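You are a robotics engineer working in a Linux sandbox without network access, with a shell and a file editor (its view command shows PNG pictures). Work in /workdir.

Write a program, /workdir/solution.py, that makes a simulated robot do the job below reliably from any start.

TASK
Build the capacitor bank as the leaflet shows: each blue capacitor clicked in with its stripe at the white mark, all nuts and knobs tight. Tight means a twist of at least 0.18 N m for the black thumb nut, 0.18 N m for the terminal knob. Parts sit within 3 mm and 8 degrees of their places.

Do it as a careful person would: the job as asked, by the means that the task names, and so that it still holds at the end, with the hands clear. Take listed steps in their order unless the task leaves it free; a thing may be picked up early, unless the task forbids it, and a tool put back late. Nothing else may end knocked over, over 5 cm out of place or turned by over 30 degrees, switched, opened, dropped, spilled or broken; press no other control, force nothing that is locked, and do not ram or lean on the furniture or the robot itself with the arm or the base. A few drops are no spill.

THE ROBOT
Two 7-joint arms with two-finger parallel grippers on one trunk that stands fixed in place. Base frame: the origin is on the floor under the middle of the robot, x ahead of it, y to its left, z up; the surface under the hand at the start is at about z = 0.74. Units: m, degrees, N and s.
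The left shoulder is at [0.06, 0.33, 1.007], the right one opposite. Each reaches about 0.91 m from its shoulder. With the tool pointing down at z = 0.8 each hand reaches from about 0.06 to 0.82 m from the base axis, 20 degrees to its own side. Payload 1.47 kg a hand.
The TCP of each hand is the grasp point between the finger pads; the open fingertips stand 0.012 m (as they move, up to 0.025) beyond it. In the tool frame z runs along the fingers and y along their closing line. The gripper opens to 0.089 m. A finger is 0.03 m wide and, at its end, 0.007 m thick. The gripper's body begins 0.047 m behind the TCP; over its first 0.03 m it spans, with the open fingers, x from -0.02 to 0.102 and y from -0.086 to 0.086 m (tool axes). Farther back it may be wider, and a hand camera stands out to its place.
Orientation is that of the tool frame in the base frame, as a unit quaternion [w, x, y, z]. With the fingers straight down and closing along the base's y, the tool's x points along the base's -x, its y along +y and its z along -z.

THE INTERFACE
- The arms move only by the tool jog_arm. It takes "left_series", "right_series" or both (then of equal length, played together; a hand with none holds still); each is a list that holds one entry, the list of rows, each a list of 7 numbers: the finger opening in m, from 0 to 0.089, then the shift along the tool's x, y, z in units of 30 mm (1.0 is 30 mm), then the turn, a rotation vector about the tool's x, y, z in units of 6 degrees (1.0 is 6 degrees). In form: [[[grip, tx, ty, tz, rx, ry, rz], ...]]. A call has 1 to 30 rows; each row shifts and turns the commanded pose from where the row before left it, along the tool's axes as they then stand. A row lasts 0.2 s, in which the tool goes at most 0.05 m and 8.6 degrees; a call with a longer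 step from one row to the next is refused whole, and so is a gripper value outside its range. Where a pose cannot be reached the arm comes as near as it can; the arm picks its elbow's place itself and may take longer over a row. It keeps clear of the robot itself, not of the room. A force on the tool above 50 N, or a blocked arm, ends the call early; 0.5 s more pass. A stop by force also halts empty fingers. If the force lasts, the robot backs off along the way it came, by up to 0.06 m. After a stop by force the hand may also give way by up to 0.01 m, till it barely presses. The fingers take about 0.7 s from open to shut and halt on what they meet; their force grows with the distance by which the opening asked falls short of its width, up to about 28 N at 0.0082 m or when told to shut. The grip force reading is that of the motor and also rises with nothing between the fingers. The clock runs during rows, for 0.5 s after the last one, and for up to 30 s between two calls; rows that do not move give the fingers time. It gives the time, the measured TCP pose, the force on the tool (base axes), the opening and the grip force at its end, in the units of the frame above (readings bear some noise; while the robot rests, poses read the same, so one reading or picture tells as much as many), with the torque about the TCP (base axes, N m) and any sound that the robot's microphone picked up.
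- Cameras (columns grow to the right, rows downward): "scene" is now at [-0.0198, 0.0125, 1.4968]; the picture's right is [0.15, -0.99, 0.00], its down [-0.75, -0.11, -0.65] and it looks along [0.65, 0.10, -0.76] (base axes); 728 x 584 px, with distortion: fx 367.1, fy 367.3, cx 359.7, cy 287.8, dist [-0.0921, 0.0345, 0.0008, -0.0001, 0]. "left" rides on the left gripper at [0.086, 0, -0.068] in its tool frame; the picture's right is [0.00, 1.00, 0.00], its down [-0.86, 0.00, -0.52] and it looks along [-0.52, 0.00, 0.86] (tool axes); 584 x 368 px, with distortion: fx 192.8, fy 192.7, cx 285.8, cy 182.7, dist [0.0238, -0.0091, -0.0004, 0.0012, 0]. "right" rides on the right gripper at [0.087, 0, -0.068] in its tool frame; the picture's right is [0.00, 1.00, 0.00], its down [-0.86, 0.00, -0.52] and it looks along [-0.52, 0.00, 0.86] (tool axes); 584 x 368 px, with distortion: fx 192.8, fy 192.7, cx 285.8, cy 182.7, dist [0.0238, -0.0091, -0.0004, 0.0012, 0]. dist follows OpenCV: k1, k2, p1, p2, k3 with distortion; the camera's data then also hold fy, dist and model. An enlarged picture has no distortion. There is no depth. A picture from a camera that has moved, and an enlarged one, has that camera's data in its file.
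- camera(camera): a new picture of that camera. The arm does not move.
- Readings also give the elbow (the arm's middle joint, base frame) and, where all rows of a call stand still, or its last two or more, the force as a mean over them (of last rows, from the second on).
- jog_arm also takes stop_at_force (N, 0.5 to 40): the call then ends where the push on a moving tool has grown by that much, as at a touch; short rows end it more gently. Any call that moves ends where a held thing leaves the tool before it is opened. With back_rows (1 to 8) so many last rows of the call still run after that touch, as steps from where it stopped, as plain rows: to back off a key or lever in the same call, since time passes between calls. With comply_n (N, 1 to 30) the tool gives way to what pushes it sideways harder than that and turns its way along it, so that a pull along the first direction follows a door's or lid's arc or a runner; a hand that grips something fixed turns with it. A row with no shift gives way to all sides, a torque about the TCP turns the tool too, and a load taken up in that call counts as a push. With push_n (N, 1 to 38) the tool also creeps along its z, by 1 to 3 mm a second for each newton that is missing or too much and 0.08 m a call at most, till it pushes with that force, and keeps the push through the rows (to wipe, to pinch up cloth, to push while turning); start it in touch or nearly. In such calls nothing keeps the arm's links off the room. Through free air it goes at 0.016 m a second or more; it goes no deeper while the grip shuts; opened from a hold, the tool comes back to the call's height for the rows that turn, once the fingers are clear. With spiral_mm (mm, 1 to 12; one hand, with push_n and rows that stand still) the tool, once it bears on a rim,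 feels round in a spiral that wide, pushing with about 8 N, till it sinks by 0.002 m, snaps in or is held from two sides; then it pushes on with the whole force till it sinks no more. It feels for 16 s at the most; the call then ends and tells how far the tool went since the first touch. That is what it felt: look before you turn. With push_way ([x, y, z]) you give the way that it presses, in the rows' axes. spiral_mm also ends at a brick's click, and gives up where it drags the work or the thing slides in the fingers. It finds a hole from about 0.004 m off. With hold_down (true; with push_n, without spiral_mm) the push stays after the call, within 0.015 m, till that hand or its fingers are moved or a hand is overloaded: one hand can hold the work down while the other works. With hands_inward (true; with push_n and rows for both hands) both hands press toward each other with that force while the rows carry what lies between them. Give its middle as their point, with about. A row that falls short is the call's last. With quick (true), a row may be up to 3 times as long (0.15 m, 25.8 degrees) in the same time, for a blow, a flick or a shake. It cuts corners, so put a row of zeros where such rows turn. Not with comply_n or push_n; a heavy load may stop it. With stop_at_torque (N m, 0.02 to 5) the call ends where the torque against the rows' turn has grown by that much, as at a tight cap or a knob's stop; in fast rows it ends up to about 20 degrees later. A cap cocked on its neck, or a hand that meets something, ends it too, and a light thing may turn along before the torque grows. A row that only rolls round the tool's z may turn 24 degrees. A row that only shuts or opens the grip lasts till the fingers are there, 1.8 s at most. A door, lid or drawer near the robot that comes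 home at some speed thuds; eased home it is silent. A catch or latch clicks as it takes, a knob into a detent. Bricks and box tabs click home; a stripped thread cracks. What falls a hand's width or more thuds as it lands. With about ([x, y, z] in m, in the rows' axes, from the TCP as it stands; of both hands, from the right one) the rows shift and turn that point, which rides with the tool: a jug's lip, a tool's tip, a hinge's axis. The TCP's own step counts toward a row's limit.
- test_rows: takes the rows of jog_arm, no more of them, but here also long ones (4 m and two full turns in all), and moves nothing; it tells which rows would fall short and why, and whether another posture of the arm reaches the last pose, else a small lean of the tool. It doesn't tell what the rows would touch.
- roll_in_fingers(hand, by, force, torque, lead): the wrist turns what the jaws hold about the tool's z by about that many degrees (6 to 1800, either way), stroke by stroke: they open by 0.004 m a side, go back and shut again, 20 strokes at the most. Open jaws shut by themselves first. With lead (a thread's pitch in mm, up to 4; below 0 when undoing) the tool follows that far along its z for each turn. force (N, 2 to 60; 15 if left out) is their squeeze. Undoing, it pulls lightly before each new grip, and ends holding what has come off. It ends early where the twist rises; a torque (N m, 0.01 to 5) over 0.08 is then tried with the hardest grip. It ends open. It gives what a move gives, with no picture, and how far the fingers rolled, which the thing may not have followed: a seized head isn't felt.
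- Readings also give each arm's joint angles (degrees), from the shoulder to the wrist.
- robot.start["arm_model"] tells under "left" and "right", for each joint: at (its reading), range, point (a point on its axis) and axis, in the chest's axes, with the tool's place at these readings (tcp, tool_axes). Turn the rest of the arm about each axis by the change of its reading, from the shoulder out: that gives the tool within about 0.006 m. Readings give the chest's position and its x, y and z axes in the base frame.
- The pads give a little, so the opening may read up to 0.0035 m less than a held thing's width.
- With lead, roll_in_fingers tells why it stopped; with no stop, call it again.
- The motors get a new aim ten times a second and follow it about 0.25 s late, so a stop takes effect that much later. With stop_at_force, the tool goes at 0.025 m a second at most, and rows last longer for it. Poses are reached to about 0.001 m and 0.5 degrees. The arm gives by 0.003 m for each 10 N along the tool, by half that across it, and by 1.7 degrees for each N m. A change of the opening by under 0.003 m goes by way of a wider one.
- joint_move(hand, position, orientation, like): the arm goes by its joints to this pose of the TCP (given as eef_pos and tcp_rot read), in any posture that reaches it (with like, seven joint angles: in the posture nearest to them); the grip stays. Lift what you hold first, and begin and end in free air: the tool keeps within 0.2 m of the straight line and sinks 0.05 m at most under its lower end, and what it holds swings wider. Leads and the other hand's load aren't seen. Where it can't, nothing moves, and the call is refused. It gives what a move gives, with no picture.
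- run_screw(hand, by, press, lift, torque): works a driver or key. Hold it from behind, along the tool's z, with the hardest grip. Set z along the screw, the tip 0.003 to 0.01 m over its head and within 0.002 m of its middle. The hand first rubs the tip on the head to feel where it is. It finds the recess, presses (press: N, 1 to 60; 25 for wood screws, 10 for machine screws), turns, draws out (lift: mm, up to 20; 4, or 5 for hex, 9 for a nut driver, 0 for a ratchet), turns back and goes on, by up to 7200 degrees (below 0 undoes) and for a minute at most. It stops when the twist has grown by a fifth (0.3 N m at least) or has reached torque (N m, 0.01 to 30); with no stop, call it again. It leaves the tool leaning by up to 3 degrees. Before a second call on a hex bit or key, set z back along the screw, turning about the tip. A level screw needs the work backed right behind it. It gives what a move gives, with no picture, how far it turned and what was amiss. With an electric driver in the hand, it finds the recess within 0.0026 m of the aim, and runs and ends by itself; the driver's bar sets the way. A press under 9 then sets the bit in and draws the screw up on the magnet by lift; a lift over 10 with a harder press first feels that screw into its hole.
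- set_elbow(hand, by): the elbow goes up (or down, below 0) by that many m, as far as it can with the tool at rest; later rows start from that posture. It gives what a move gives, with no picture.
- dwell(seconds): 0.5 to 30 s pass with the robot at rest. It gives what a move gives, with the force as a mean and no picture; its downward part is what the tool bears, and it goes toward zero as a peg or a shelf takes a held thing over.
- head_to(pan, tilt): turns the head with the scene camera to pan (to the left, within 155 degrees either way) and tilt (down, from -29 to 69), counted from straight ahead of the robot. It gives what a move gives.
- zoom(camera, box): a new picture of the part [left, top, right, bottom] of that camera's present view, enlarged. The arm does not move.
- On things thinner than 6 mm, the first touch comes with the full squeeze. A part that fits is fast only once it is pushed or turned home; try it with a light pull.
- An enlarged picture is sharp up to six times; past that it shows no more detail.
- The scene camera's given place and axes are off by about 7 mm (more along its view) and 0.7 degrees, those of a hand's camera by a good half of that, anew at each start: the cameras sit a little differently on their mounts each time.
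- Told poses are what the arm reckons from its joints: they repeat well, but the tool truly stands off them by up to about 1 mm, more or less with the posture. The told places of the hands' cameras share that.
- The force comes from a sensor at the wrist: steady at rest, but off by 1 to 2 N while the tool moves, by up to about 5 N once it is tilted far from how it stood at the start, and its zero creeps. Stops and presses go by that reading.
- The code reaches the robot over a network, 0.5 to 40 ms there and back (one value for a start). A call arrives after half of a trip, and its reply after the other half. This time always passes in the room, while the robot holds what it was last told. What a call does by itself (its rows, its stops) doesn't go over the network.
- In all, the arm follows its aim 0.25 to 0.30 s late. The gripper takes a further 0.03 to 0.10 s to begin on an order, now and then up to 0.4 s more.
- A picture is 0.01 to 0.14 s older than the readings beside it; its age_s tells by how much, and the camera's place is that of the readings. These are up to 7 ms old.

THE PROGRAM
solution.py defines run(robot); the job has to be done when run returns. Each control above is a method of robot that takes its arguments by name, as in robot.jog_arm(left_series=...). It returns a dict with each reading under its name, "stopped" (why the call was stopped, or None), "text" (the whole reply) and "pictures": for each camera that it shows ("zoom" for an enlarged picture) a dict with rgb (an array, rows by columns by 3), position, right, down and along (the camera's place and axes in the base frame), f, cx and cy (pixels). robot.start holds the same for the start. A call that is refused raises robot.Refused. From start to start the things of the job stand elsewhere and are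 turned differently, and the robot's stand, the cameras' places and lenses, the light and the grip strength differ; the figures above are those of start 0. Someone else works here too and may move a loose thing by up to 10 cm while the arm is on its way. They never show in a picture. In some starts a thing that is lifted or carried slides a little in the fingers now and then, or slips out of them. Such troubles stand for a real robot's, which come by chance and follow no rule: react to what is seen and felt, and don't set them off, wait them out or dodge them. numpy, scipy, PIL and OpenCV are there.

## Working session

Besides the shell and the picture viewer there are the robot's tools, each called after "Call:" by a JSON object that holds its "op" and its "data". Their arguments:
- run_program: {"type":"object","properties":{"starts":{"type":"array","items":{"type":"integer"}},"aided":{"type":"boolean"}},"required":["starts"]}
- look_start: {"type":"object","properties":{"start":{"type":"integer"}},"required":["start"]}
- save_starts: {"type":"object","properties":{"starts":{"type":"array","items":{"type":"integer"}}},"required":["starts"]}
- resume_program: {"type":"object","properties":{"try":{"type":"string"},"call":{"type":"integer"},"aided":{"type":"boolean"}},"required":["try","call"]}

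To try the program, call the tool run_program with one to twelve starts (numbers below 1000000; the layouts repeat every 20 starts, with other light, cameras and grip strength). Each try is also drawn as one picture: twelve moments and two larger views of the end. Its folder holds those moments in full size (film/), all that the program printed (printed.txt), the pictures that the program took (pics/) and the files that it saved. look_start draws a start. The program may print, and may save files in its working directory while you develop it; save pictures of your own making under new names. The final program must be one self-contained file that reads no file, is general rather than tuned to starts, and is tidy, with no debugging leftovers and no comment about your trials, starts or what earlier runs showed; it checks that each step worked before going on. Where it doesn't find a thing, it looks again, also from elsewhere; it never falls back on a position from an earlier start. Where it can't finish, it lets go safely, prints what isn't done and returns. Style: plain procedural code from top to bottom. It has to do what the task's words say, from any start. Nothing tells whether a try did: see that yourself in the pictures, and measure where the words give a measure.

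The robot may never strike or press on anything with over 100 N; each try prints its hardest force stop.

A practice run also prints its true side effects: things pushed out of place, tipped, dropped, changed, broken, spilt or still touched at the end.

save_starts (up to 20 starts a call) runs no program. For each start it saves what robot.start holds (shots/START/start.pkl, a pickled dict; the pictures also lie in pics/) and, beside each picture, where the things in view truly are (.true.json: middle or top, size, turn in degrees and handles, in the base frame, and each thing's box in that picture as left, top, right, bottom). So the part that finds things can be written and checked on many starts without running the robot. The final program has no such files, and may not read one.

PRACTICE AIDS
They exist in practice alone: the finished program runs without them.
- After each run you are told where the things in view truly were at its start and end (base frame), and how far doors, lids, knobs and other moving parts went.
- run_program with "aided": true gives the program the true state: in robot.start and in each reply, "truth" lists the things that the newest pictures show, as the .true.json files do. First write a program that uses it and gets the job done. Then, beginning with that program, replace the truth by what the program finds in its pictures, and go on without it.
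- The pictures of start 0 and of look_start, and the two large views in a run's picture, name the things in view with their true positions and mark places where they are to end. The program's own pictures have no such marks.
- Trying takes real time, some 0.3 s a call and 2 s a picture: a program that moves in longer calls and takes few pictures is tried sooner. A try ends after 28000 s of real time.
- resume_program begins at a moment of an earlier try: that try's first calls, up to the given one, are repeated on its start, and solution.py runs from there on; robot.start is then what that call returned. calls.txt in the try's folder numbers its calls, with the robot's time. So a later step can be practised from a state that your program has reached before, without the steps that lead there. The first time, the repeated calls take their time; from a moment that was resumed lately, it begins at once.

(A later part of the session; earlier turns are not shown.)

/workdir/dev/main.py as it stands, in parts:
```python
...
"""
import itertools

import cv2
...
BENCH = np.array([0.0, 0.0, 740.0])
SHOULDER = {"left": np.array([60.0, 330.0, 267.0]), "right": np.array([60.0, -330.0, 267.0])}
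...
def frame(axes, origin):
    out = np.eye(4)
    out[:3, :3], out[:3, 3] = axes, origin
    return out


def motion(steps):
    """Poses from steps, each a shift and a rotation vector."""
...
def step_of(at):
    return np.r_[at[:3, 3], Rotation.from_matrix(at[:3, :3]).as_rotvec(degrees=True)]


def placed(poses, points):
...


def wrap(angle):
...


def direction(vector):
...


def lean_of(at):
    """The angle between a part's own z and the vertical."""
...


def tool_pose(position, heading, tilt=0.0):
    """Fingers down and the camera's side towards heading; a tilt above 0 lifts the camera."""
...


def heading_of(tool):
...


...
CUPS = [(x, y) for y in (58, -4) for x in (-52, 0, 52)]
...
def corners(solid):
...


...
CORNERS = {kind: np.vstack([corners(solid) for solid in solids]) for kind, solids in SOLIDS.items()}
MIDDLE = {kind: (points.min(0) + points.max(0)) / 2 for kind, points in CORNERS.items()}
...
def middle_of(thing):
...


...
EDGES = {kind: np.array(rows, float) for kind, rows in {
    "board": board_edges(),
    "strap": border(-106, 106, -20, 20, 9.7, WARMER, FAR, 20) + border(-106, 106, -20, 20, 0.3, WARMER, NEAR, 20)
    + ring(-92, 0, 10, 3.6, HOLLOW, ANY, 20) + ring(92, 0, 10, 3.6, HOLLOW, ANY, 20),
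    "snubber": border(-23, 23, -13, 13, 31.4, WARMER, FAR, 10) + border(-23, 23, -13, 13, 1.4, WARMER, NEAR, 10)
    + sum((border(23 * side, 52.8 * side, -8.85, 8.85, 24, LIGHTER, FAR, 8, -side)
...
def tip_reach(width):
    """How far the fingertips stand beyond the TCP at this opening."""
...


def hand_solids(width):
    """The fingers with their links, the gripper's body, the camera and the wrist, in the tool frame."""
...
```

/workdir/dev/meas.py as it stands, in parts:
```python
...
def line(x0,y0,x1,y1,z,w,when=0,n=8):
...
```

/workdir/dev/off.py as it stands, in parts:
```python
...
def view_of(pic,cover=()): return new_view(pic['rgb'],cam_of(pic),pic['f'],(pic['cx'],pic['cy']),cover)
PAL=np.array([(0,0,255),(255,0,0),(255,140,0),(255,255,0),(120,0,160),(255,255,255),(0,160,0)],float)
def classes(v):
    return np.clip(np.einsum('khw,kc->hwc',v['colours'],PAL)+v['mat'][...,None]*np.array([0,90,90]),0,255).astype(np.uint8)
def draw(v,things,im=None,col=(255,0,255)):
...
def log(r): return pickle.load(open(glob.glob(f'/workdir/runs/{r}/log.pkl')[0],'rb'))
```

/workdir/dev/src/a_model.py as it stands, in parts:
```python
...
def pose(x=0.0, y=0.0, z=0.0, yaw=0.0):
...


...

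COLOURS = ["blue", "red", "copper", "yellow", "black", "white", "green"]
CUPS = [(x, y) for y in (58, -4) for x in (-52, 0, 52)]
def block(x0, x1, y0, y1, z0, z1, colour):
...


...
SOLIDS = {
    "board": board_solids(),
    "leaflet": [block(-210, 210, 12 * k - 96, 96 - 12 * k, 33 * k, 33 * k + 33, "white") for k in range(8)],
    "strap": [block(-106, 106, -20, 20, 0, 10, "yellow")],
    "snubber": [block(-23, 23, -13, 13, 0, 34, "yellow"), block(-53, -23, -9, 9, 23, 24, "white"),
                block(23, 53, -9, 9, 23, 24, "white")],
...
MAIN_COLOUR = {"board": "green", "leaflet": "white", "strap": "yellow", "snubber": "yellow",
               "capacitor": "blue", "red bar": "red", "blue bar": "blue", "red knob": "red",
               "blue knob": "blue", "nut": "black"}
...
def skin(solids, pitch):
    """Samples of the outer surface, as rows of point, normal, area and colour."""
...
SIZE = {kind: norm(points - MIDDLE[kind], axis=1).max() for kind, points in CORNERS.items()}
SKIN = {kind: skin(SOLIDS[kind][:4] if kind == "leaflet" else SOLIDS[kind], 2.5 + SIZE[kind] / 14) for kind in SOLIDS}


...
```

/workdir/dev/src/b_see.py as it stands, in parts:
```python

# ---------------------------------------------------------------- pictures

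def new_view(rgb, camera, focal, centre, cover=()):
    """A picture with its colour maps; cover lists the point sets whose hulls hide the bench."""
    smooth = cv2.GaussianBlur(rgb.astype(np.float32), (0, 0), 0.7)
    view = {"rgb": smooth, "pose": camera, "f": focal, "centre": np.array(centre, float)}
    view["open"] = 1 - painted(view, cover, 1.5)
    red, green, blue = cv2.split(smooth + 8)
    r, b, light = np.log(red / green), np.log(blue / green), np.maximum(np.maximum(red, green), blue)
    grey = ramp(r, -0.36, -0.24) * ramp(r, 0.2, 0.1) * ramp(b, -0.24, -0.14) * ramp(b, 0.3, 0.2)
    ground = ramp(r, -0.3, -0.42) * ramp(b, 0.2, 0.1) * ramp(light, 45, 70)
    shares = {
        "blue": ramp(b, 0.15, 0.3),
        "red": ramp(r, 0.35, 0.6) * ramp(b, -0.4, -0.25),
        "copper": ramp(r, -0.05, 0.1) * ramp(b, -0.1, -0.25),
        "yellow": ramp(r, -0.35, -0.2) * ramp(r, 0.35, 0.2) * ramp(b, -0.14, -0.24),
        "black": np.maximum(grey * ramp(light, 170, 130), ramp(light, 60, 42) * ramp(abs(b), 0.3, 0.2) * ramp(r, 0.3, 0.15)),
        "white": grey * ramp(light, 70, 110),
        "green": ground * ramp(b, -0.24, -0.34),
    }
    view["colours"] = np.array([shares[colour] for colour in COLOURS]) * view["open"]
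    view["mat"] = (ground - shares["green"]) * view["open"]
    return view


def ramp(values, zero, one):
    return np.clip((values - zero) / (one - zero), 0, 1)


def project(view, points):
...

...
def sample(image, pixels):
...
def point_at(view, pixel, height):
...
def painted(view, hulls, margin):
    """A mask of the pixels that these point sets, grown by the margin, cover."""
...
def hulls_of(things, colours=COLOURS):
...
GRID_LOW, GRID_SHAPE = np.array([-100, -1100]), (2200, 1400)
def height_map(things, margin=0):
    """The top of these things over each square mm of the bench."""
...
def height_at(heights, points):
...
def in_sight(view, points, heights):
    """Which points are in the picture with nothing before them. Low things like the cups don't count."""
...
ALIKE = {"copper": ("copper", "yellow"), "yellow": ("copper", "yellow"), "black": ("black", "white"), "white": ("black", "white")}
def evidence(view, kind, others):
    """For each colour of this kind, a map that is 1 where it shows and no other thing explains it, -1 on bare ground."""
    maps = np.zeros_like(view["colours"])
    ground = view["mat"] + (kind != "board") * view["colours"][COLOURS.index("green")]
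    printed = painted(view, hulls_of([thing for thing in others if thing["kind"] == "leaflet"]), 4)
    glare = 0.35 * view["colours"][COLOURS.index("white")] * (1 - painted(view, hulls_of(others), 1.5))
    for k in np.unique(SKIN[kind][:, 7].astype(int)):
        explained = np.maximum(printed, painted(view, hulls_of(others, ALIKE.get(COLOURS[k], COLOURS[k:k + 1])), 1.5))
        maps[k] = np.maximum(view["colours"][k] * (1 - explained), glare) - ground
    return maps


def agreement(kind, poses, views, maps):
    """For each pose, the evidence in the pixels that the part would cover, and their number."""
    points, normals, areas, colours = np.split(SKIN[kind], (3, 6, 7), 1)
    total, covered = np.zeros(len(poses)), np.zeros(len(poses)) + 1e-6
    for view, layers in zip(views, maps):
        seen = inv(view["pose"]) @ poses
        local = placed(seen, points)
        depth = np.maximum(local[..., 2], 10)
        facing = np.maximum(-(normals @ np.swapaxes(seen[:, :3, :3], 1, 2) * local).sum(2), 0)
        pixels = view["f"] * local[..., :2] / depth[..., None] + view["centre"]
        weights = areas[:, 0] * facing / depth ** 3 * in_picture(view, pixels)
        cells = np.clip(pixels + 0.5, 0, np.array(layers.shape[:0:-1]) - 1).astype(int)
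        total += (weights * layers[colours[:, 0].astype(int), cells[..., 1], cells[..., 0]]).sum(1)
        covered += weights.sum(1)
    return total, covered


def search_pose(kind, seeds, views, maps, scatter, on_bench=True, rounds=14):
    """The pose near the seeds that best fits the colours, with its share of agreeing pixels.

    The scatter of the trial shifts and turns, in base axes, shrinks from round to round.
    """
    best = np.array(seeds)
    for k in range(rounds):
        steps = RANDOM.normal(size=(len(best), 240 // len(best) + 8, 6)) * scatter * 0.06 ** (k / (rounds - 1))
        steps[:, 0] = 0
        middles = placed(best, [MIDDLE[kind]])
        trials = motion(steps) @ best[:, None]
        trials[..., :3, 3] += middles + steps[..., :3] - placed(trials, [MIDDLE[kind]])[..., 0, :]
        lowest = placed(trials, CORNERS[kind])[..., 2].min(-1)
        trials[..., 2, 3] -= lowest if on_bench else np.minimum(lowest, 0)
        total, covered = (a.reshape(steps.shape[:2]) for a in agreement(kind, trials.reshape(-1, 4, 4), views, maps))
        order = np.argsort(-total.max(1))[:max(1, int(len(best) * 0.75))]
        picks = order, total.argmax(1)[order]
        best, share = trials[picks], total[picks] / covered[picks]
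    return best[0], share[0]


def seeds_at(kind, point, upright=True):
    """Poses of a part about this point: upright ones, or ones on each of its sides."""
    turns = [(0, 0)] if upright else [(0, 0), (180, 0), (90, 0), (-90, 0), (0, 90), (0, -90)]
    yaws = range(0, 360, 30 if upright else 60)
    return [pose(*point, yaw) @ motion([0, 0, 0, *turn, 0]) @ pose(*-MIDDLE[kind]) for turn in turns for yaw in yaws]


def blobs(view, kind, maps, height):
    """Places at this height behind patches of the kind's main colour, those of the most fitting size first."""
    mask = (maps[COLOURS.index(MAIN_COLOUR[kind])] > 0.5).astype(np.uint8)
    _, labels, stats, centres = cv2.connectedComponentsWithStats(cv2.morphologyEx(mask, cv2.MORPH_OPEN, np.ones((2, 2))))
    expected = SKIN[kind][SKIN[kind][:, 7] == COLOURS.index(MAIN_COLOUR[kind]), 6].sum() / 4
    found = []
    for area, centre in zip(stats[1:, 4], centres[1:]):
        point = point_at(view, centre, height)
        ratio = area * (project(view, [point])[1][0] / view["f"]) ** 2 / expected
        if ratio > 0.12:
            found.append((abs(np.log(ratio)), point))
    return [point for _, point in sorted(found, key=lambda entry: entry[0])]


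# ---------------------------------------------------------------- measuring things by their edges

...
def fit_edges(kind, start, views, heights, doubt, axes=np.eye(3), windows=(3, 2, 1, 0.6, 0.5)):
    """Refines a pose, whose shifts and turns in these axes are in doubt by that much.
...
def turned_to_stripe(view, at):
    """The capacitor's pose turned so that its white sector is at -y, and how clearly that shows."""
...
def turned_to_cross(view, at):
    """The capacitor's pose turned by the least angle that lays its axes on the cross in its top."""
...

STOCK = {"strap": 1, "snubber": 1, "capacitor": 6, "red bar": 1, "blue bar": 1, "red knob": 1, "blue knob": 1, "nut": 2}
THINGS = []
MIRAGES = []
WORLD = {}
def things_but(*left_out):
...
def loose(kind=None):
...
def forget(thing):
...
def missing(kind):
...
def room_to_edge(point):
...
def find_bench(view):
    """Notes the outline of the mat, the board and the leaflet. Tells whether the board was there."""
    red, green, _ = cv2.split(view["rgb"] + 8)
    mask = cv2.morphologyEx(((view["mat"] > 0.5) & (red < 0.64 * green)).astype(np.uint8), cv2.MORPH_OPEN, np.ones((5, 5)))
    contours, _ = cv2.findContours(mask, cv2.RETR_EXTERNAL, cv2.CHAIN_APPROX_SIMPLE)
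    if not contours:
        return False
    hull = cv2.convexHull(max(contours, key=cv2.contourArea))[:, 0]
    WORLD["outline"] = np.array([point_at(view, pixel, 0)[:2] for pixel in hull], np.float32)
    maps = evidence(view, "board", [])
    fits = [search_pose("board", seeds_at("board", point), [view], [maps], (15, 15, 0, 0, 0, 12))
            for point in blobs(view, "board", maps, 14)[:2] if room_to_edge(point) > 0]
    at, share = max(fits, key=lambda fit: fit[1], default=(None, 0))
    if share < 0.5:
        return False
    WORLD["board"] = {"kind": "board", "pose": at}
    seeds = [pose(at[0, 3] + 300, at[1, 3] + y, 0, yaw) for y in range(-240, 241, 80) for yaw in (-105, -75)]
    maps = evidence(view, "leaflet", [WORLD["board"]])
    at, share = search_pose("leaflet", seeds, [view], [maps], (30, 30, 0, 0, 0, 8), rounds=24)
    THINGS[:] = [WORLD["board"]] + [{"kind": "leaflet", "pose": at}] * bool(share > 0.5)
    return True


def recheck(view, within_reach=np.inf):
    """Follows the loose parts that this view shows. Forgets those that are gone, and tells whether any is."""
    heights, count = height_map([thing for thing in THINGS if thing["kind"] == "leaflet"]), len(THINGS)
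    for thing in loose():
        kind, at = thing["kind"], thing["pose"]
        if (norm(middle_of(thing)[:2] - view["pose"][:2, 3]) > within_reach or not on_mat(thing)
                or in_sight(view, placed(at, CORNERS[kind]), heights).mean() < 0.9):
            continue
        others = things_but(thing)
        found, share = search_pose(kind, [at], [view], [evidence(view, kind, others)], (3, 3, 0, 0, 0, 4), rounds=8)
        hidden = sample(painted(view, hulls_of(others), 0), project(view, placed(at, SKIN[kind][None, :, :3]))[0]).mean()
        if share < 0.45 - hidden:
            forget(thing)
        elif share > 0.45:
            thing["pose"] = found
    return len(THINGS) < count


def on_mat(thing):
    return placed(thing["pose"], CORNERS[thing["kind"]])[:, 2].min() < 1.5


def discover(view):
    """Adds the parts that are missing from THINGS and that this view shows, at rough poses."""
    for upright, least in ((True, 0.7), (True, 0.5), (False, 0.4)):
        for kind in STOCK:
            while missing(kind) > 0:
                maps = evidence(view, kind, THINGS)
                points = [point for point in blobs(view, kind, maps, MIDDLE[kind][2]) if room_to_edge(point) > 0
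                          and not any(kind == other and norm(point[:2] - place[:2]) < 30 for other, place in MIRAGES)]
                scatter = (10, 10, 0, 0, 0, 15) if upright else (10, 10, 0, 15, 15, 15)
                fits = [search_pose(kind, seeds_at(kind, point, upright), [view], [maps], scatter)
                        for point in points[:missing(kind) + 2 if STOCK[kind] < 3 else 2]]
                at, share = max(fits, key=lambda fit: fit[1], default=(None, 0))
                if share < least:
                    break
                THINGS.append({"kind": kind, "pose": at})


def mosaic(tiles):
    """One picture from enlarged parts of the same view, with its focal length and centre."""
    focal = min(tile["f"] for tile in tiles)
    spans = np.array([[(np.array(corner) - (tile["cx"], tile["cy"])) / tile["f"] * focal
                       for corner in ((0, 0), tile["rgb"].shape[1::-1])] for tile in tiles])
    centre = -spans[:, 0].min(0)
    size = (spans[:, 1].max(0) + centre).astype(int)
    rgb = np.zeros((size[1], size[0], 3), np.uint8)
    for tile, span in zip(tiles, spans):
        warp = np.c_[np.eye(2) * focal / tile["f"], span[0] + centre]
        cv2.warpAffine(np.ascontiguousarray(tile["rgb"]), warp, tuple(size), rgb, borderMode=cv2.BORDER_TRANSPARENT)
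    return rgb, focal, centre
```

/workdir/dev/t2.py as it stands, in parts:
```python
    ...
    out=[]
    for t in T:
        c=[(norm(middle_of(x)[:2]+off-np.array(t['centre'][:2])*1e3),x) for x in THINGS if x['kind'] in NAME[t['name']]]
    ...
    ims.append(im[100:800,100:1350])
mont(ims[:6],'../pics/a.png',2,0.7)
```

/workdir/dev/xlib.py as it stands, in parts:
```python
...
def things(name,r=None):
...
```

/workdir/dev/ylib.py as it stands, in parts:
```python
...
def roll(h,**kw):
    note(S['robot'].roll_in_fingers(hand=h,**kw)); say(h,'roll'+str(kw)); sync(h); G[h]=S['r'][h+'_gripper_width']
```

View /workdir/pics/a.png

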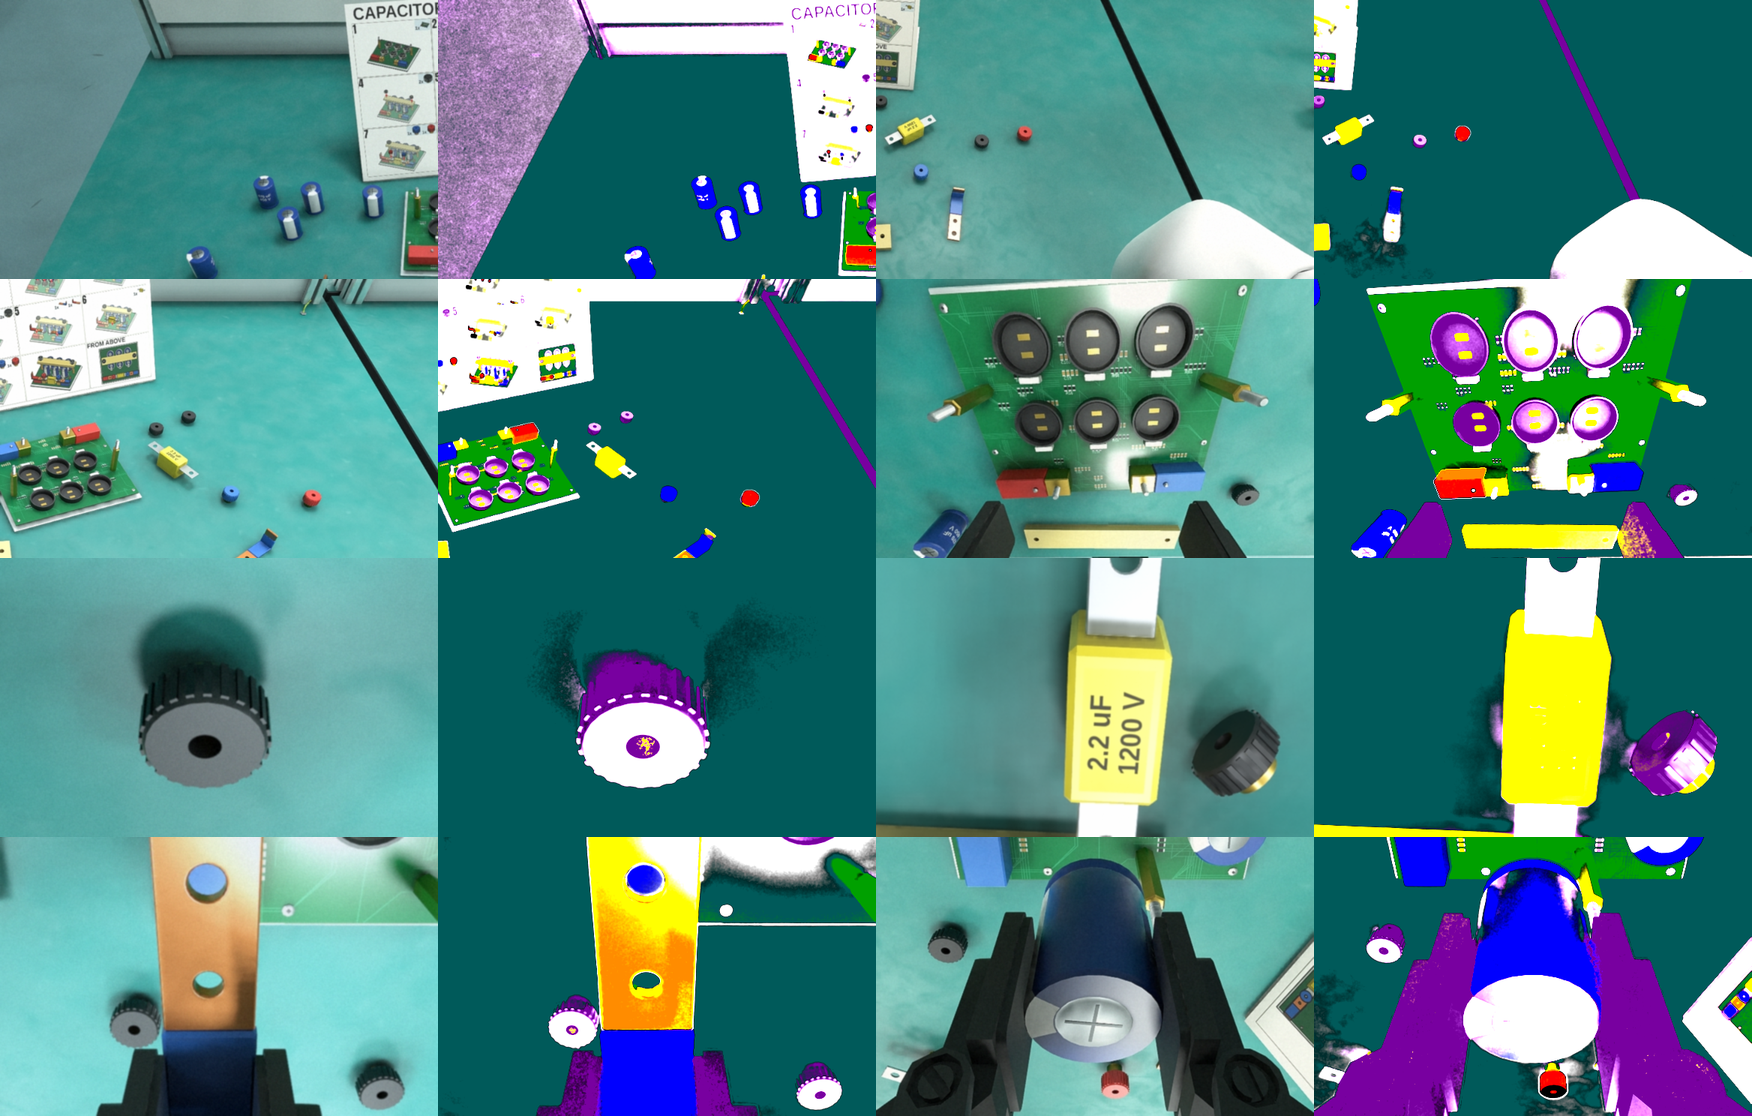

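```bash
cd /workdir/dev/src && python3 - <<'E'
s=open('b_see.py').read()
old=s[s.index('    return best[0], share[0]'):s.index('def seeds_at')]
new='''    hulls = hulls_of([{"kind": kind, "pose": best[0]}])
    halos = [layers[COLOURS.index(MAIN_COLOUR[kind])][painted(view, hulls, 7) > painted(view, hulls, 2)]
             for view, layers in zip(views, maps)]
    return best[0], share[0] - (kind in STOCK) * np.maximum(np.concatenate(halos + [[0]]), 0).mean()


'''
s=s.replace(old,new)
s=s.replace('''"""The pose near the seeds that best fits the colours, with its share of agreeing pixels.

''','''"""The pose near the seeds that best fits the colours, with its share of agreeing pixels less that of its colour round it.

''')
s=s.replace('''STOCK = {"strap": 1, "snubber": 1, "capacitor": 6, "red bar": 1, "blue bar": 1, "red knob": 1, "blue knob": 1, "nut": 2}
''','')
s=s.replace("if room_to_edge(point) > 0\n                          and","if room_to_edge(point) > 8\n                          and")
open('b_see.py','w').write(s)
s=open('a_model.py').read()
s=s.replace('''COLOURS = [''','''STOCK = {"strap": 1, "snubber": 1, "capacitor": 6, "red bar": 1, "blue bar": 1, "red knob": 1, "blue knob": 1, "nut": 2}
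COLOURS = [''',1)
open('a_model.py','w').write(s)
E
cd ..; sed -i "s/    for t in T:/    for t in [t for t in T if t['name'] in NAME]:/; s/if d>8 /if d>10 /" t2.py; python3 t2.py 0 4 9 14 16 19 1 2 3 5 6 7 8 10 11 12 13 15 17 18
```

```text
0 True 5.1s off [ 5.5071 17.837 ] {} ['capacitor 13mm 8deg']
4 True 4.7s off [ 1.8078 -3.7518] {} []
9 True 4.6s off [ 7.596  -1.4998] {} ['capacitor 3mm 26deg', 'nut 10mm 0deg']
14 True 4.3s off [15.1847  3.6367] {} ['capacitor 7mm 27deg']
16 True 4.4s off [-2.7286  6.3842] {} []
19 True 4.3s off [ 0.078  -3.8794] {} []
1 True 4.3s off [18.3533 -0.06  ] {} []
2 True 4.8s off [14.9523 -7.9596] {} []
3 True 4.7s off [-22.2591 -12.7134] {} []
5 True 5.1s off [11.881  -6.8934] {} ['snubber 13mm -1deg', 'red knob 11mm 0deg', 'nut 13mm 0deg', 'blue knob 11mm 0deg']
6 True 4.9s off [11.6923 15.26  ] {} ['capacitor 10mm 14deg', 'capacitor 13mm -2deg']
7 True 4.7s off [-4.1123 -3.0477] {} []
8 True 4.8s off [ 3.9634 -5.4257] {} []
10 True 4.6s off [ 9.6136 -0.5672] {} ['red bar 16mm -1deg', 'capacitor 12mm 15deg', 'capacitor 11mm 7deg', 'blue knob 12mm 0deg']
11 True 5.4s off [2.982  1.2979] {} ['nut 55mm 0deg']
12 True 5.1s off [-0.4148 11.3843] {} ['capacitor 2mm 65deg']
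13 True 4.6s off [10.5226  8.5178] {} []
15 True 6.0s off [-3.285   2.6705] {} ['nut 5mm 0deg', 'nut 95mm 0deg']
17 True 5.2s off [11.1176 -4.8655] {} ['capacitor 11mm 4deg']
18 True 4.5s off [-14.7108  -5.1299] {} []
```

```bash
cd /workdir/dev; python3 t2.py 11 15 14 16 >/dev/null
```

```text
(no output)
```

View /workdir/pics/a.png

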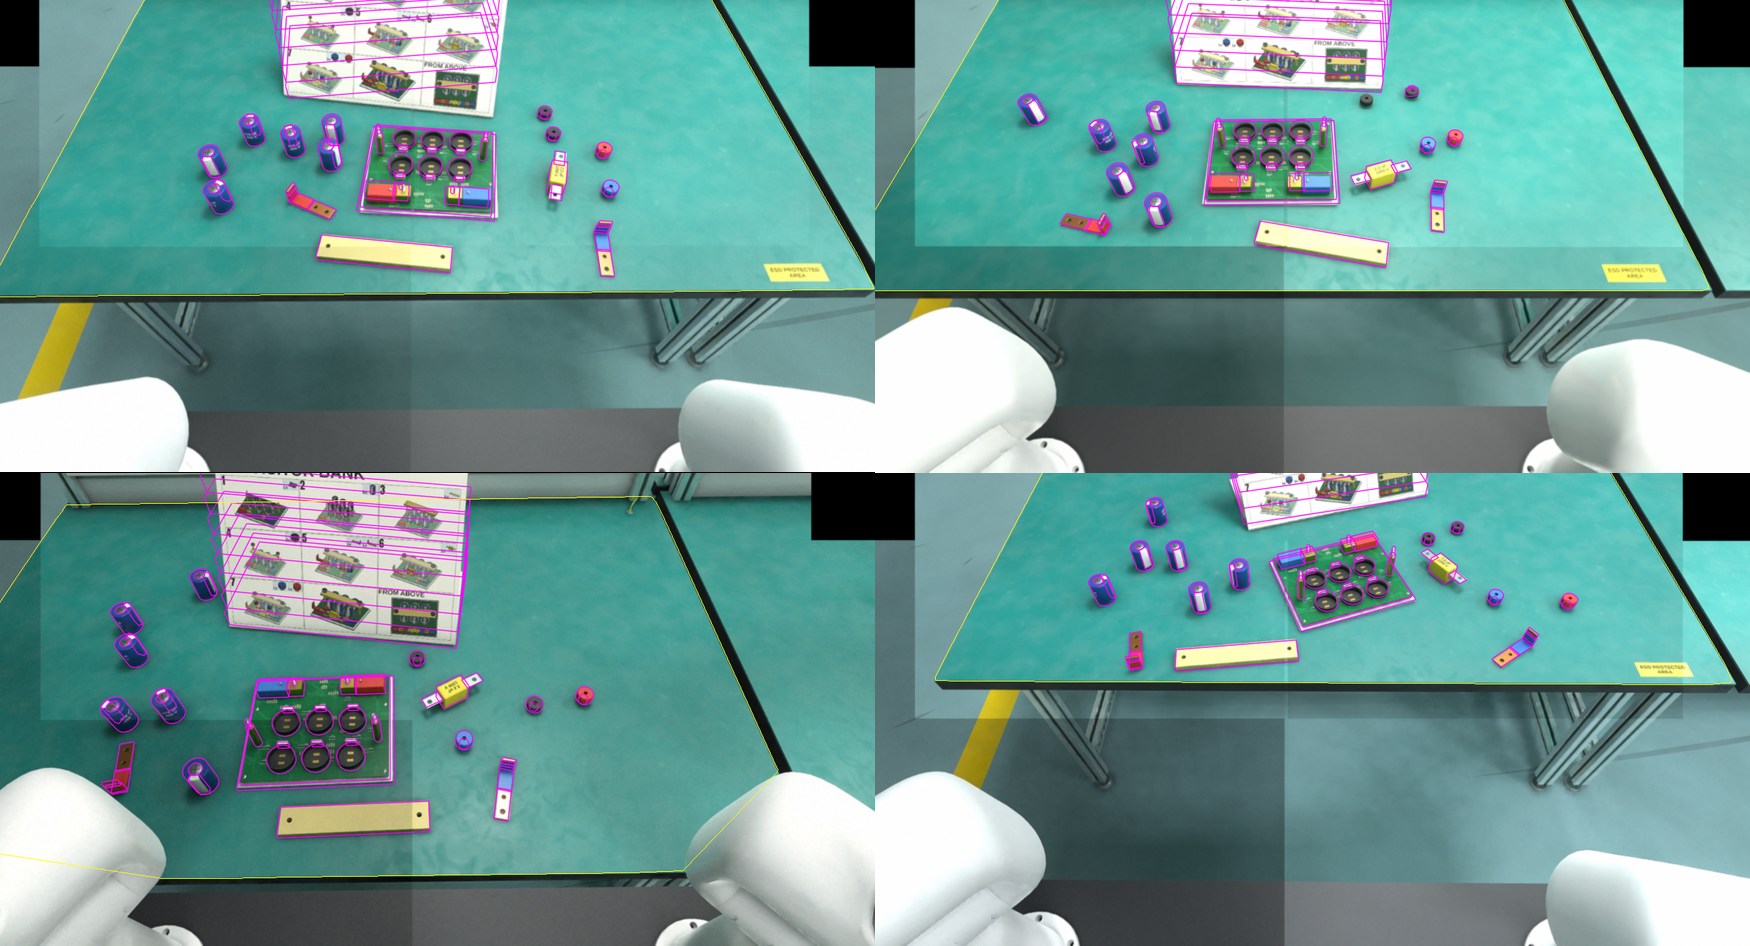

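```bash
cd /workdir/dev/src && python3 - <<'E'
s=open('b_see.py').read()
old=s[s.index('    ground = ramp(r, -0.3'):s.index('def ramp(')]
new='''    teal = ramp(r, -0.3, -0.42) * ramp(b, 0.2, 0.1)
    dim = light / np.average(light, weights=teal + 1e-3)
    dark = np.maximum(ramp(dim, 0.62, 0.48) * ramp(r, -0.66, -0.5), ramp(dim, 0.36, 0.26)) * ramp(abs(b), 0.3, 0.2) * ramp(r, 0.3, 0.15)
    shares = {
        "blue": ramp(b, 0.15, 0.3),
        "red": ramp(r, 0.35, 0.6) * ramp(b, -0.4, -0.25),
        "copper": ramp(r, -0.05, 0.1) * ramp(b, -0.1, -0.25),
        "yellow": ramp(r, -0.35, -0.2) * ramp(r, 0.35, 0.2) * ramp(b, -0.14, -0.24),
        "black": np.maximum(grey * ramp(dim, 1.1, 0.9), dark),
        "white": grey * ramp(dim, 0.45, 0.7),
        "green": teal * (1 - dark) * ramp(b, -0.24, -0.34),
        "mat": teal * (1 - dark) * ramp(b, -0.34, -0.24),
    }
    view["colours"] = {colour: share * view["open"] for colour, share in shares.items()}
    return view


'''
s=s.replace(old,new)
old=s[s.index('    maps = np.zeros_like(view["colours"])'):s.index('def agreement(')]
new='''    shares, own = view["colours"], [COLOURS[k] for k in np.unique(SKIN[kind][:, 7].astype(int))]
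    ground = sum(shares[colour] for colour in ("mat", "green") if colour not in own)
    printed = painted(view, hulls_of([thing for thing in others if thing["kind"] == "leaflet"]), 4)
    glare = 0.35 * shares["white"] * (1 - painted(view, hulls_of(others), 1.5))
    maps = np.zeros((len(COLOURS), *glare.shape), np.float32)
    for colour in own:
        explained = np.maximum(printed, painted(view, hulls_of(others, ALIKE.get(colour, [colour])), 1.5))
        maps[COLOURS.index(colour)] = np.maximum(shares[colour] * (1 - explained), glare) - ground
    return maps


'''
s=s.replace(old,new)
s=s.replace('view["mat"] > 0.5','view["colours"]["mat"] > 0.5')
s=s.replace('''(30, 30, 0, 0, 0, 8), rounds=24)''','''(30, 30, 0, 0, 0, 8), rounds=24)''').replace("pose(at[0, 3] + 300, at[1, 3] + y, 0, yaw) for y in range(-240, 241, 80) for yaw in (-105, -75)","pose(at[0, 3] + x, at[1, 3] + y, 0, -90) for x in (250, 300, 350, 400) for y in range(-240, 241, 80)")
open('b_see.py','w').write(s)
s=open('a_model.py').read()
s=s.replace('"white", "green"]','"white", "green", "mat"]')
s=s.replace('''SKIN = {kind: skin(SOLIDS[kind][:4] if kind == "leaflet" else SOLIDS[kind], 2.5 + SIZE[kind] / 14) for kind in SOLIDS}
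''','''SKIN = {kind: skin(solids, 2.5 + SIZE[kind] / 14) for kind, solids in SOLIDS.items()}
# The leaflet is known by its foot: a white strip with the mat round it.
SKIN["leaflet"] = skin([block(-210, 210, -96, -56, 0, 1, "white"), block(-250, 250, -136, -56, 0, 0.5, "mat")], 9)
''')
open('a_model.py','w').write(s)
s=open('../off.py').read()
s=s.replace("(0,160,0)],float)","(0,160,0),(0,90,90)],float)").replace("np.einsum('khw,kc->hwc',v['colours'],PAL)+v['mat'][...,None]*np.array([0,90,90])","np.einsum('khw,kc->hwc',np.array([v['colours'][c] for c in COLOURS]),PAL)")
open('../off.py','w').write(s)
E
cd ..; sed -i "s/if d>10 /if d>17 /; s/mont(ims\[:6\],'..\/pics\/a.png',2,0.7)/mont([i[:330,200:1050] for i in ims],'..\/pics\/a.png',4,0.5)/" t2.py; python3 t2.py 0 4 9 14 16 19 1 2 3 5 6 7 8 10 11 12 13 15 17 18
```

```text
0 True 5.5s off [ 5.4996 17.6004] {} []
4 True 5.1s off [ 1.4651 -3.182 ] {} []
9 True 4.9s off [ 7.5185 -2.2293] {} []
14 True 4.8s off [14.7237  3.7701] {} []
16 True 4.8s off [-2.8221  6.5471] {} []
19 True 4.9s off [-0.5853 -3.6919] {} []
1 True 5.1s off [18.8386 -3.0794] {} ['capacitor 7mm -34deg']
2 True 5.1s off [14.8828 -7.9257] {} []
3 True 4.9s off [-20.5035 -10.827 ] {} []
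5 True 5.0s off [11.809  -7.1253] {} []
6 True 4.5s off [11.5696 13.8926] {} []
7 True 4.7s off [-4.2338 -3.0179] {} []
8 True 4.9s off [ 3.3591 -4.5075] {} []
10 True 4.8s off [ 9.53   -0.5333] {} ['capacitor 11mm -48deg']
11 True 5.8s off [3.0144 1.247 ] {} []
12 True 5.6s off [-1.354  3.659] {} []
13 True 5.0s off [9.8504 9.8356] {} []
15 True 6.3s off [-3.2617  7.4515] {} []
17 True 5.2s off [10.3245 -4.4023] {} []
18 True 5.1s off [-18.0129  -2.1132] {} []
```

View /workdir/pics/a.png

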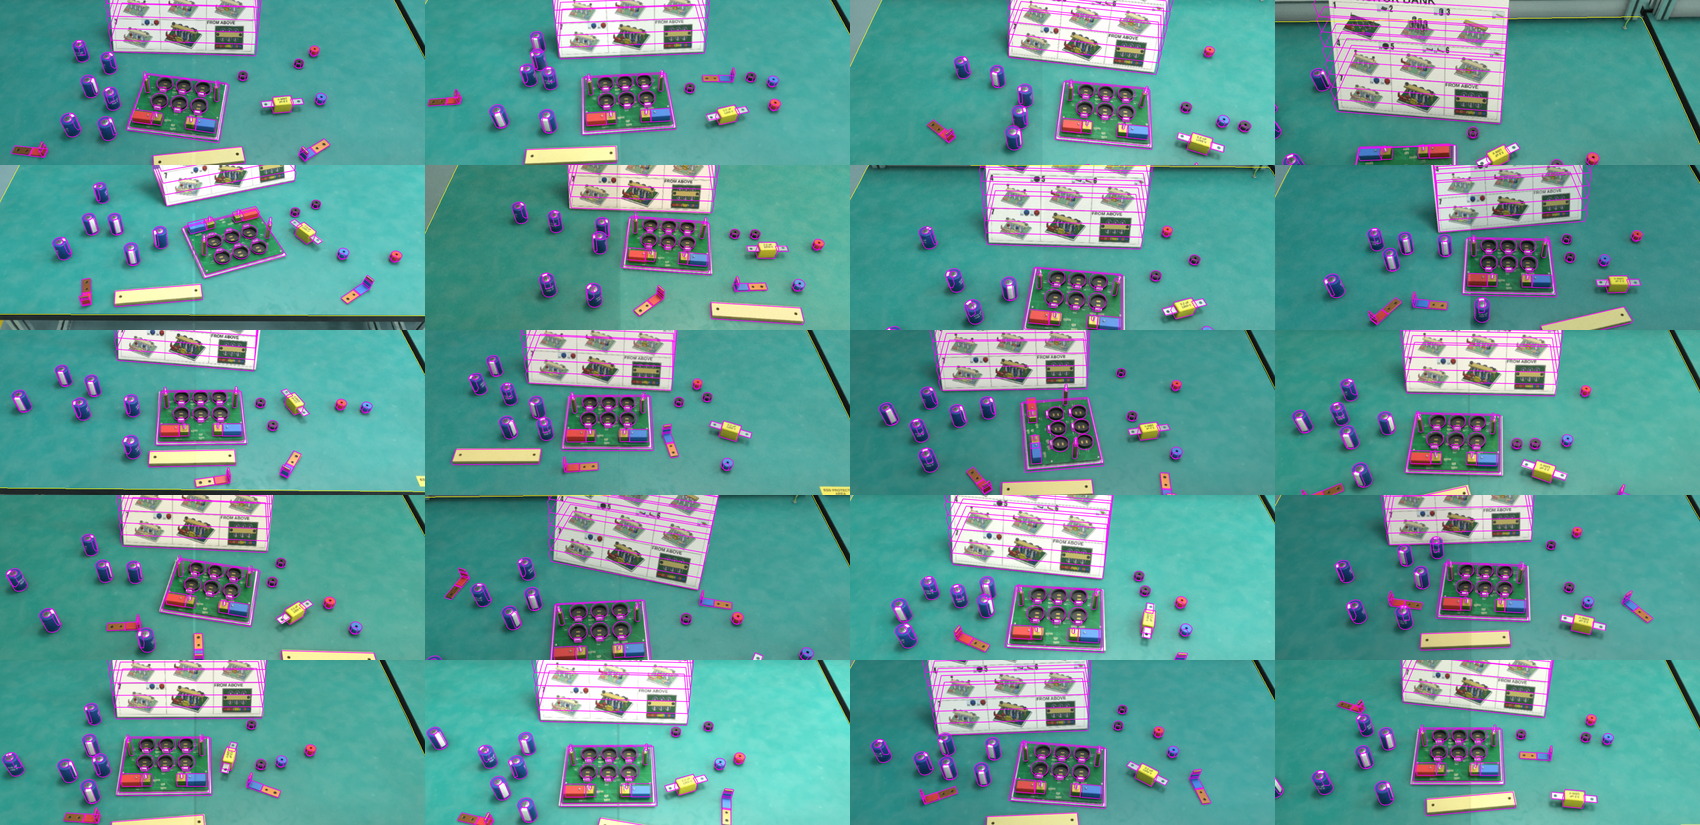

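```bash
cd /workdir/dev/src && cat > c_move.py <<'E'


# ---------------------------------------------------------------- moving the arms

ARMS = {hand: {"grip": 89.0, "held": None, "exact": False, "parked": False} for hand in SHOULDER}
PARK = {"left": tool_pose((200, 720, 280), 70), "right": tool_pose((200, -720, 280), -70)}
OVER_ALL = 92


class Setback(Exception):
    """A step went wrong, and what is on the bench has to be looked at again."""


def call(control, **arguments):
    reply = getattr(WORLD["robot"], control)(**arguments)
    WORLD["readings"].update(reply)
    WORLD["heard"] += [line for line in reply["text"].splitlines() if line.startswith("heard")]
    return reply


def told(hand):
    w, x, y, z = WORLD["readings"][hand + "_tcp_rot"]
    return frame(Rotation.from_quat([x, y, z, w]).as_matrix(), np.array(WORLD["readings"][hand + "_eef_pos"]) * 1000 - BENCH)


def opening(hand):
    return WORLD["readings"][hand + "_gripper_width"] * 1000


def raised(at, height):
    return pose(z=height) @ at


def wrist_of(hand, tools):
    """How far out the wrist is against the arm's length, and the angle of the last joint."""
    wrist = tools[..., :3, 3] - 247 * tools[..., :3, 2] - SHOULDER[hand]
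    radius = norm(wrist[..., :2], axis=-1)
    forearm = np.stack([wrist[..., 0], wrist[..., 1], -0.27 * radius], -1)
    hinge = np.cross(tools[..., :3, 2], forearm)
    turn = np.degrees(np.arctan2(-(tools[..., :3, 0] * hinge).sum(-1), (tools[..., :3, 1] * hinge).sum(-1)))
    return np.where(radius > 190, np.hypot(radius - 76, wrist[..., 2]) - 630, np.inf), turn


def reachable(hand, tools, lift=0, spare=0):
    """Whether the hand gets to these tool poses, and to the same ones lifted."""
    beyond, turn = wrist_of(hand, tools)
    return (np.maximum(beyond, wrist_of(hand, raised(tools, lift))[0]) < -spare) & (abs(turn) < 158)


@functools.cache
def hand_points(width, pitch):
    """Points on the hand's surface and along its rims, in the tool frame."""
    solids = hand_solids(width)
    points = [skin(solids[:2] + solids[3:], 2 * pitch)[:, :3], skin(solids[2:3], 25)[:, :3]]
    for outline, z0, z1, _ in solids:
        for start, end in zip(outline, np.roll(outline, -1, 0)):
            rim = np.linspace(start, end, int(norm(end - start) / pitch) + 1, endpoint=False)
            points += [np.c_[rim, np.full(len(rim), z)] for z in (z0, z1)]
    return np.vstack(points)


def headroom(tools, points, heights):
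    """The least height of these tool points over what is under them."""
    world = placed(tools, points)
    return (world[..., 2] - height_at(heights, world)).min(-1)


def rows_to(start, path, grip, pace):
    rows = []
    for goal in path:
        whole = step_of(inv(start) @ goal)
        count = int(max(norm(whole[:3]) / pace, norm(whole[3:]) / 8.4)) + 1
        shares = motion(np.outer(np.arange(count + 1) / count, whole))
        for before, after in zip(shares, shares[1:]):
            step = step_of(inv(before) @ after)
            rows.append([float(value) for value in (grip / 1000, *step[:3] / 30, *step[3:] / 6)])
        start = goal
    return rows


def glide(hand, path, grip=None, pace=48, **options):
    """Moves the tool through these poses and tells why it stopped, if it did."""
    arm = ARMS[hand]
    arm["grip"], arm["parked"] = arm["grip"] if grip is None else float(np.clip(grip, 0, 89)), False
    rows, arm["aim"] = rows_to(arm["aim"], path, arm["grip"], pace), path[-1]
    for first in range(0, len(rows), 30):
        stopped = call("jog_arm", **{hand + "_series": [rows[first:first + 30]]}, **options)["stopped"]
        if stopped:
            break
    if stopped or "push_n" in options:
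        arm["aim"], arm["exact"] = told(hand), False
    held = arm["held"]
    if held and ("left the tool" in (stopped or "") or opening(hand) < held["width"] - 5):
        arm["held"], WORLD["lost at"] = None, told(hand)[:3, 3]
        raise Setback(f"the {held['kind']} slipped out")
    return stopped


def settle(hand):
    """In free air, makes the arm's own aim the same as the one noted here."""
    arm = ARMS[hand]
    x, y, z, w = Rotation.from_matrix(arm["aim"][:3, :3]).as_quat()
    call("joint_move", hand=hand, position=((arm["aim"][:3, 3] + BENCH) / 1000).tolist(),
         orientation=[float(value) for value in (w, x, y, z)], like=WORLD["readings"][hand + "_joint angles"])
    arm["exact"] = True


def home_in(hand, goal):
    """Goes to a pose close by, then takes out the sideways error that the arm still tells."""
    glide(hand, [goal])
    miss = (goal - told(hand))[:2, 3]
    if 0.35 < norm(miss) < 4:
        glide(hand, [pose(*miss) @ goal])
    return pose(*(ARMS[hand]["aim"] - goal)[:2, 3])


def route(hand, start, goal, points, heights, slope):
    """Poses from over start to over goal that keep the tool's points above the heights, or None."""
    leans = [step_of(inv(tool_pose((0, 0, 0), heading_of(end))) @ end)[3:] for end in (start, goal)]
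    turn, ends = wrap(heading_of(goal) - heading_of(start)), (start[:2, 3], goal[:2, 3])
    joint = WORLD["readings"][hand + "_joint angles"][6] * np.sign(SHOULDER[hand][1])
    best = np.inf, None
    for pull, spin, timing in itertools.product((0, 0.2, 0.4), (turn, turn - np.copysign(360, turn)), range(4)):
        via = (1 - pull) * (ends[0] + ends[1]) / 2 + pull * SHOULDER[hand][:2]
        keys = [[(*via, 0.5)], [(*ends[0], 1), (*via, 1)], [(*via, 0), (*via, 1)], [(*via, 0), (*ends[1], 0)]][timing]
        keys = np.array([(*ends[0], 0), *keys, (*ends[1], 1)])
        swing = np.hypot(spin, norm(leans[1] - leans[0])) * 5.7
        lengths = np.maximum(norm(np.diff(keys[:, :2], axis=0), axis=1), swing * np.diff(keys[:, 2])) + 1e-6
        if lengths.sum() > best[0]:
            continue
        along = np.linspace(0, lengths.sum(), 4 * int(lengths.sum() / 44 + 1) + 1)
        x, y, share = (np.interp(along, np.r_[0, lengths.cumsum()], keys[:, k]) for k in range(3))
        zero = np.zeros((len(along), 3))
        tools = (motion(np.c_[x, y, zero, heading_of(start) + spin * share]) @ tool_pose((0, 0, 0), 0)
                 @ motion(np.c_[zero, leans[0] + np.outer(share, leans[1] - leans[0])]))
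        turns = np.unwrap(wrist_of(hand, raised(tools, start[2, 3]))[1], period=360)
        turns += 360 * round((joint - turns[0]) / 360)
        if abs(turns).max() > max(166, abs(turns[0]) + 3):
            continue
        need = -headroom(tools, points, heights)
        last = max(need[-1], goal[2, 3])
        need = np.max([np.pad(need, 3, "edge")[k:k + len(need)] for k in range(7)], axis=0)
        need[0], need[-1] = max(need[0], start[2, 3]), max(need[-1], last)
        need = np.minimum(np.maximum.accumulate(need), np.maximum.accumulate(need[::-1])[::-1])
        tools[:, 2, 3] = (need - slope * abs(along[:, None] - along)).max(1)
        cost = along[-1] + 4 * (tools[:, 2, 3].max() - max(start[2, 3], goal[2, 3]))
        if cost < best[0] and wrist_of(hand, tools)[0].max() < max(4, wrist_of(hand, start)[0]):
            best = cost, [*tools[::4], raised(goal, last - goal[2, 3])]
    return best[1]


def way_to(hand, start, goal, held=None, grip=89):
    """An empty hand goes over everything; a held part is carried as low as is safe."""
    heights = height_map(THINGS, 9)
    if held:
        points = np.vstack([hand_points(round(held["width"]), 12), placed(held["grasp"], SKIN[held["kind"]][:, :3])])
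        return route(hand, start, goal, points, heights + 17, 1.0)
    return route(hand, start, goal, hand_points(round(grip), 12), np.maximum(heights + 12, OVER_ALL), 0.4)


def rise(hand):
    """Lifts an empty hand straight out from among the things."""
    arm = ARMS[hand]
    lift = OVER_ALL - placed(arm["aim"], hand_points(round(arm["grip"]), 12))[:, 2].min()
    if lift > 1:
        glide(hand, [raised(arm["aim"], lift)])
    if not arm["exact"]:
        settle(hand)


def travel(hand, goal, grip=89):
    """Takes the hand to the goal, or to the lowest free place straight above it."""
    arm = ARMS[hand]
    if not arm["held"]:
        for other in ARMS:
            if other != hand and goal is not PARK[hand]:
                park(other)
        rise(hand)
    path = way_to(hand, arm["aim"], goal, arm["held"], grip)
    if path is None:
        raise Setback(f"the {hand} hand has no free way")
    first = path[:1] * 2 * bool(path[0][2, 3] > arm["aim"][2, 3] + 3)
    last = path[-1:] * bool(path[-2][2, 3] > path[-1][2, 3] + 0.01)
    stopped = glide(hand, first + path[1:-1] + last, None if arm["held"] else grip)
    miss = step_of(inv(arm["aim"]) @ told(hand))
    if stopped or norm(miss[:3]) > 12 or norm(miss[3:]) > 4:
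        arm["aim"], arm["exact"] = told(hand), False
        raise Setback(f"the {hand} hand did not get through: {stopped}")
    if not arm["exact"] or norm(miss[:3]) > 2.5 or norm(miss[3:]) > 1.2:
        settle(hand)


def park(hand):
    if not ARMS[hand]["parked"]:
        travel(hand, PARK[hand])
        ARMS[hand]["parked"] = True


def arm_agrees(hand, goals):
    """Asks the arm whether it can go on through these poses, by way of the ones between."""
    start, rows = ARMS[hand]["aim"], []
    for goal in goals:
        path = route(hand, start, goal, np.zeros((1, 3)), np.zeros(GRID_SHAPE, np.int16), 0.4)
        if path is None:
            return False
        for at in path[3:-1:3] + path[-1:]:
            step, start = step_of(inv(start) @ at), at
            rows.append([float(value) for value in (0.08, *step[:3] / 30, *step[3:] / 6)])
    try:
        return not any("fall short" in key for key in call("test_rows", **{hand + "_series": [rows]}))
    except WORLD["robot"].Refused:
        return False
E
cat > d_look.py <<'E'


# ---------------------------------------------------------------- looking

LENS = {}


def camera_of(picture):
    axes = np.column_stack([picture[axis] for axis in ("right", "down", "along")])
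    return frame(axes, np.array(picture["position"]) * 1000 - BENCH)


def hand_view(hand):
    lens = LENS[hand]
    return {"pose": told(hand) @ lens["mount"] @ lens["fix"], "f": lens["f"], "centre": lens["centre"]}


def look(hand, points=None, margin=8):
    """A view from a hand's camera, enlarged about these points if any are given."""
    size, held = LENS[hand]["size"], ARMS[hand]["held"]
    middle, half = size / 2, size / 2
    if points is not None:
        pixels, depth = project(hand_view(hand), points)
        half = size * np.clip(((np.ptp(pixels, axis=0) / 2 + margin * LENS[hand]["f"] / depth.min()) / size).max(), 0.1, 0.5)
        middle = np.clip((pixels.min(0) + pixels.max(0)) / 2, half, size - half)
    picture = call("zoom", camera=hand, box=[int(value) for value in (*(middle - half), *(middle + half))])["pictures"]["zoom"]
    cover = [placed(told(hand), corners(solid)) for solid in hand_solids(opening(hand))[3:]]
    cover.append(placed(told(hand), corners(block(-22, 25, -86, 86, -62, -47, "black"))))
    if held:
        cover += hulls_of([{"kind": held["kind"], "pose": told(hand) @ held["grasp"]}])
    return new_view(picture["rgb"], camera_of(picture) @ LENS[hand]["fix"], picture["f"], (picture["cx"], picture["cy"]), cover)


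def scene_view():
    for hand in ARMS:
        park(hand)
    width, height = LENS["scene"]["size"]
    boxes = [[int(left * width), int(0.2 * height), int((left + 0.51) * width), int(0.71 * height)] for left in (0, 0.49)]
    tiles = [call("zoom", camera="scene", box=box)["pictures"]["zoom"] for box in boxes]
    rgb, focal, centre = mosaic(tiles)
    return new_view(rgb, camera_of(tiles[0]) @ LENS["scene"]["fix"], focal, centre)


def nearest_hand(point):
    return min(ARMS, key=lambda hand: norm(point[:2] - SHOULDER[hand][:2]) + 40 * ARMS[hand]["parked"])


def bearing(hand, point):
    return direction(point - SHOULDER[hand])


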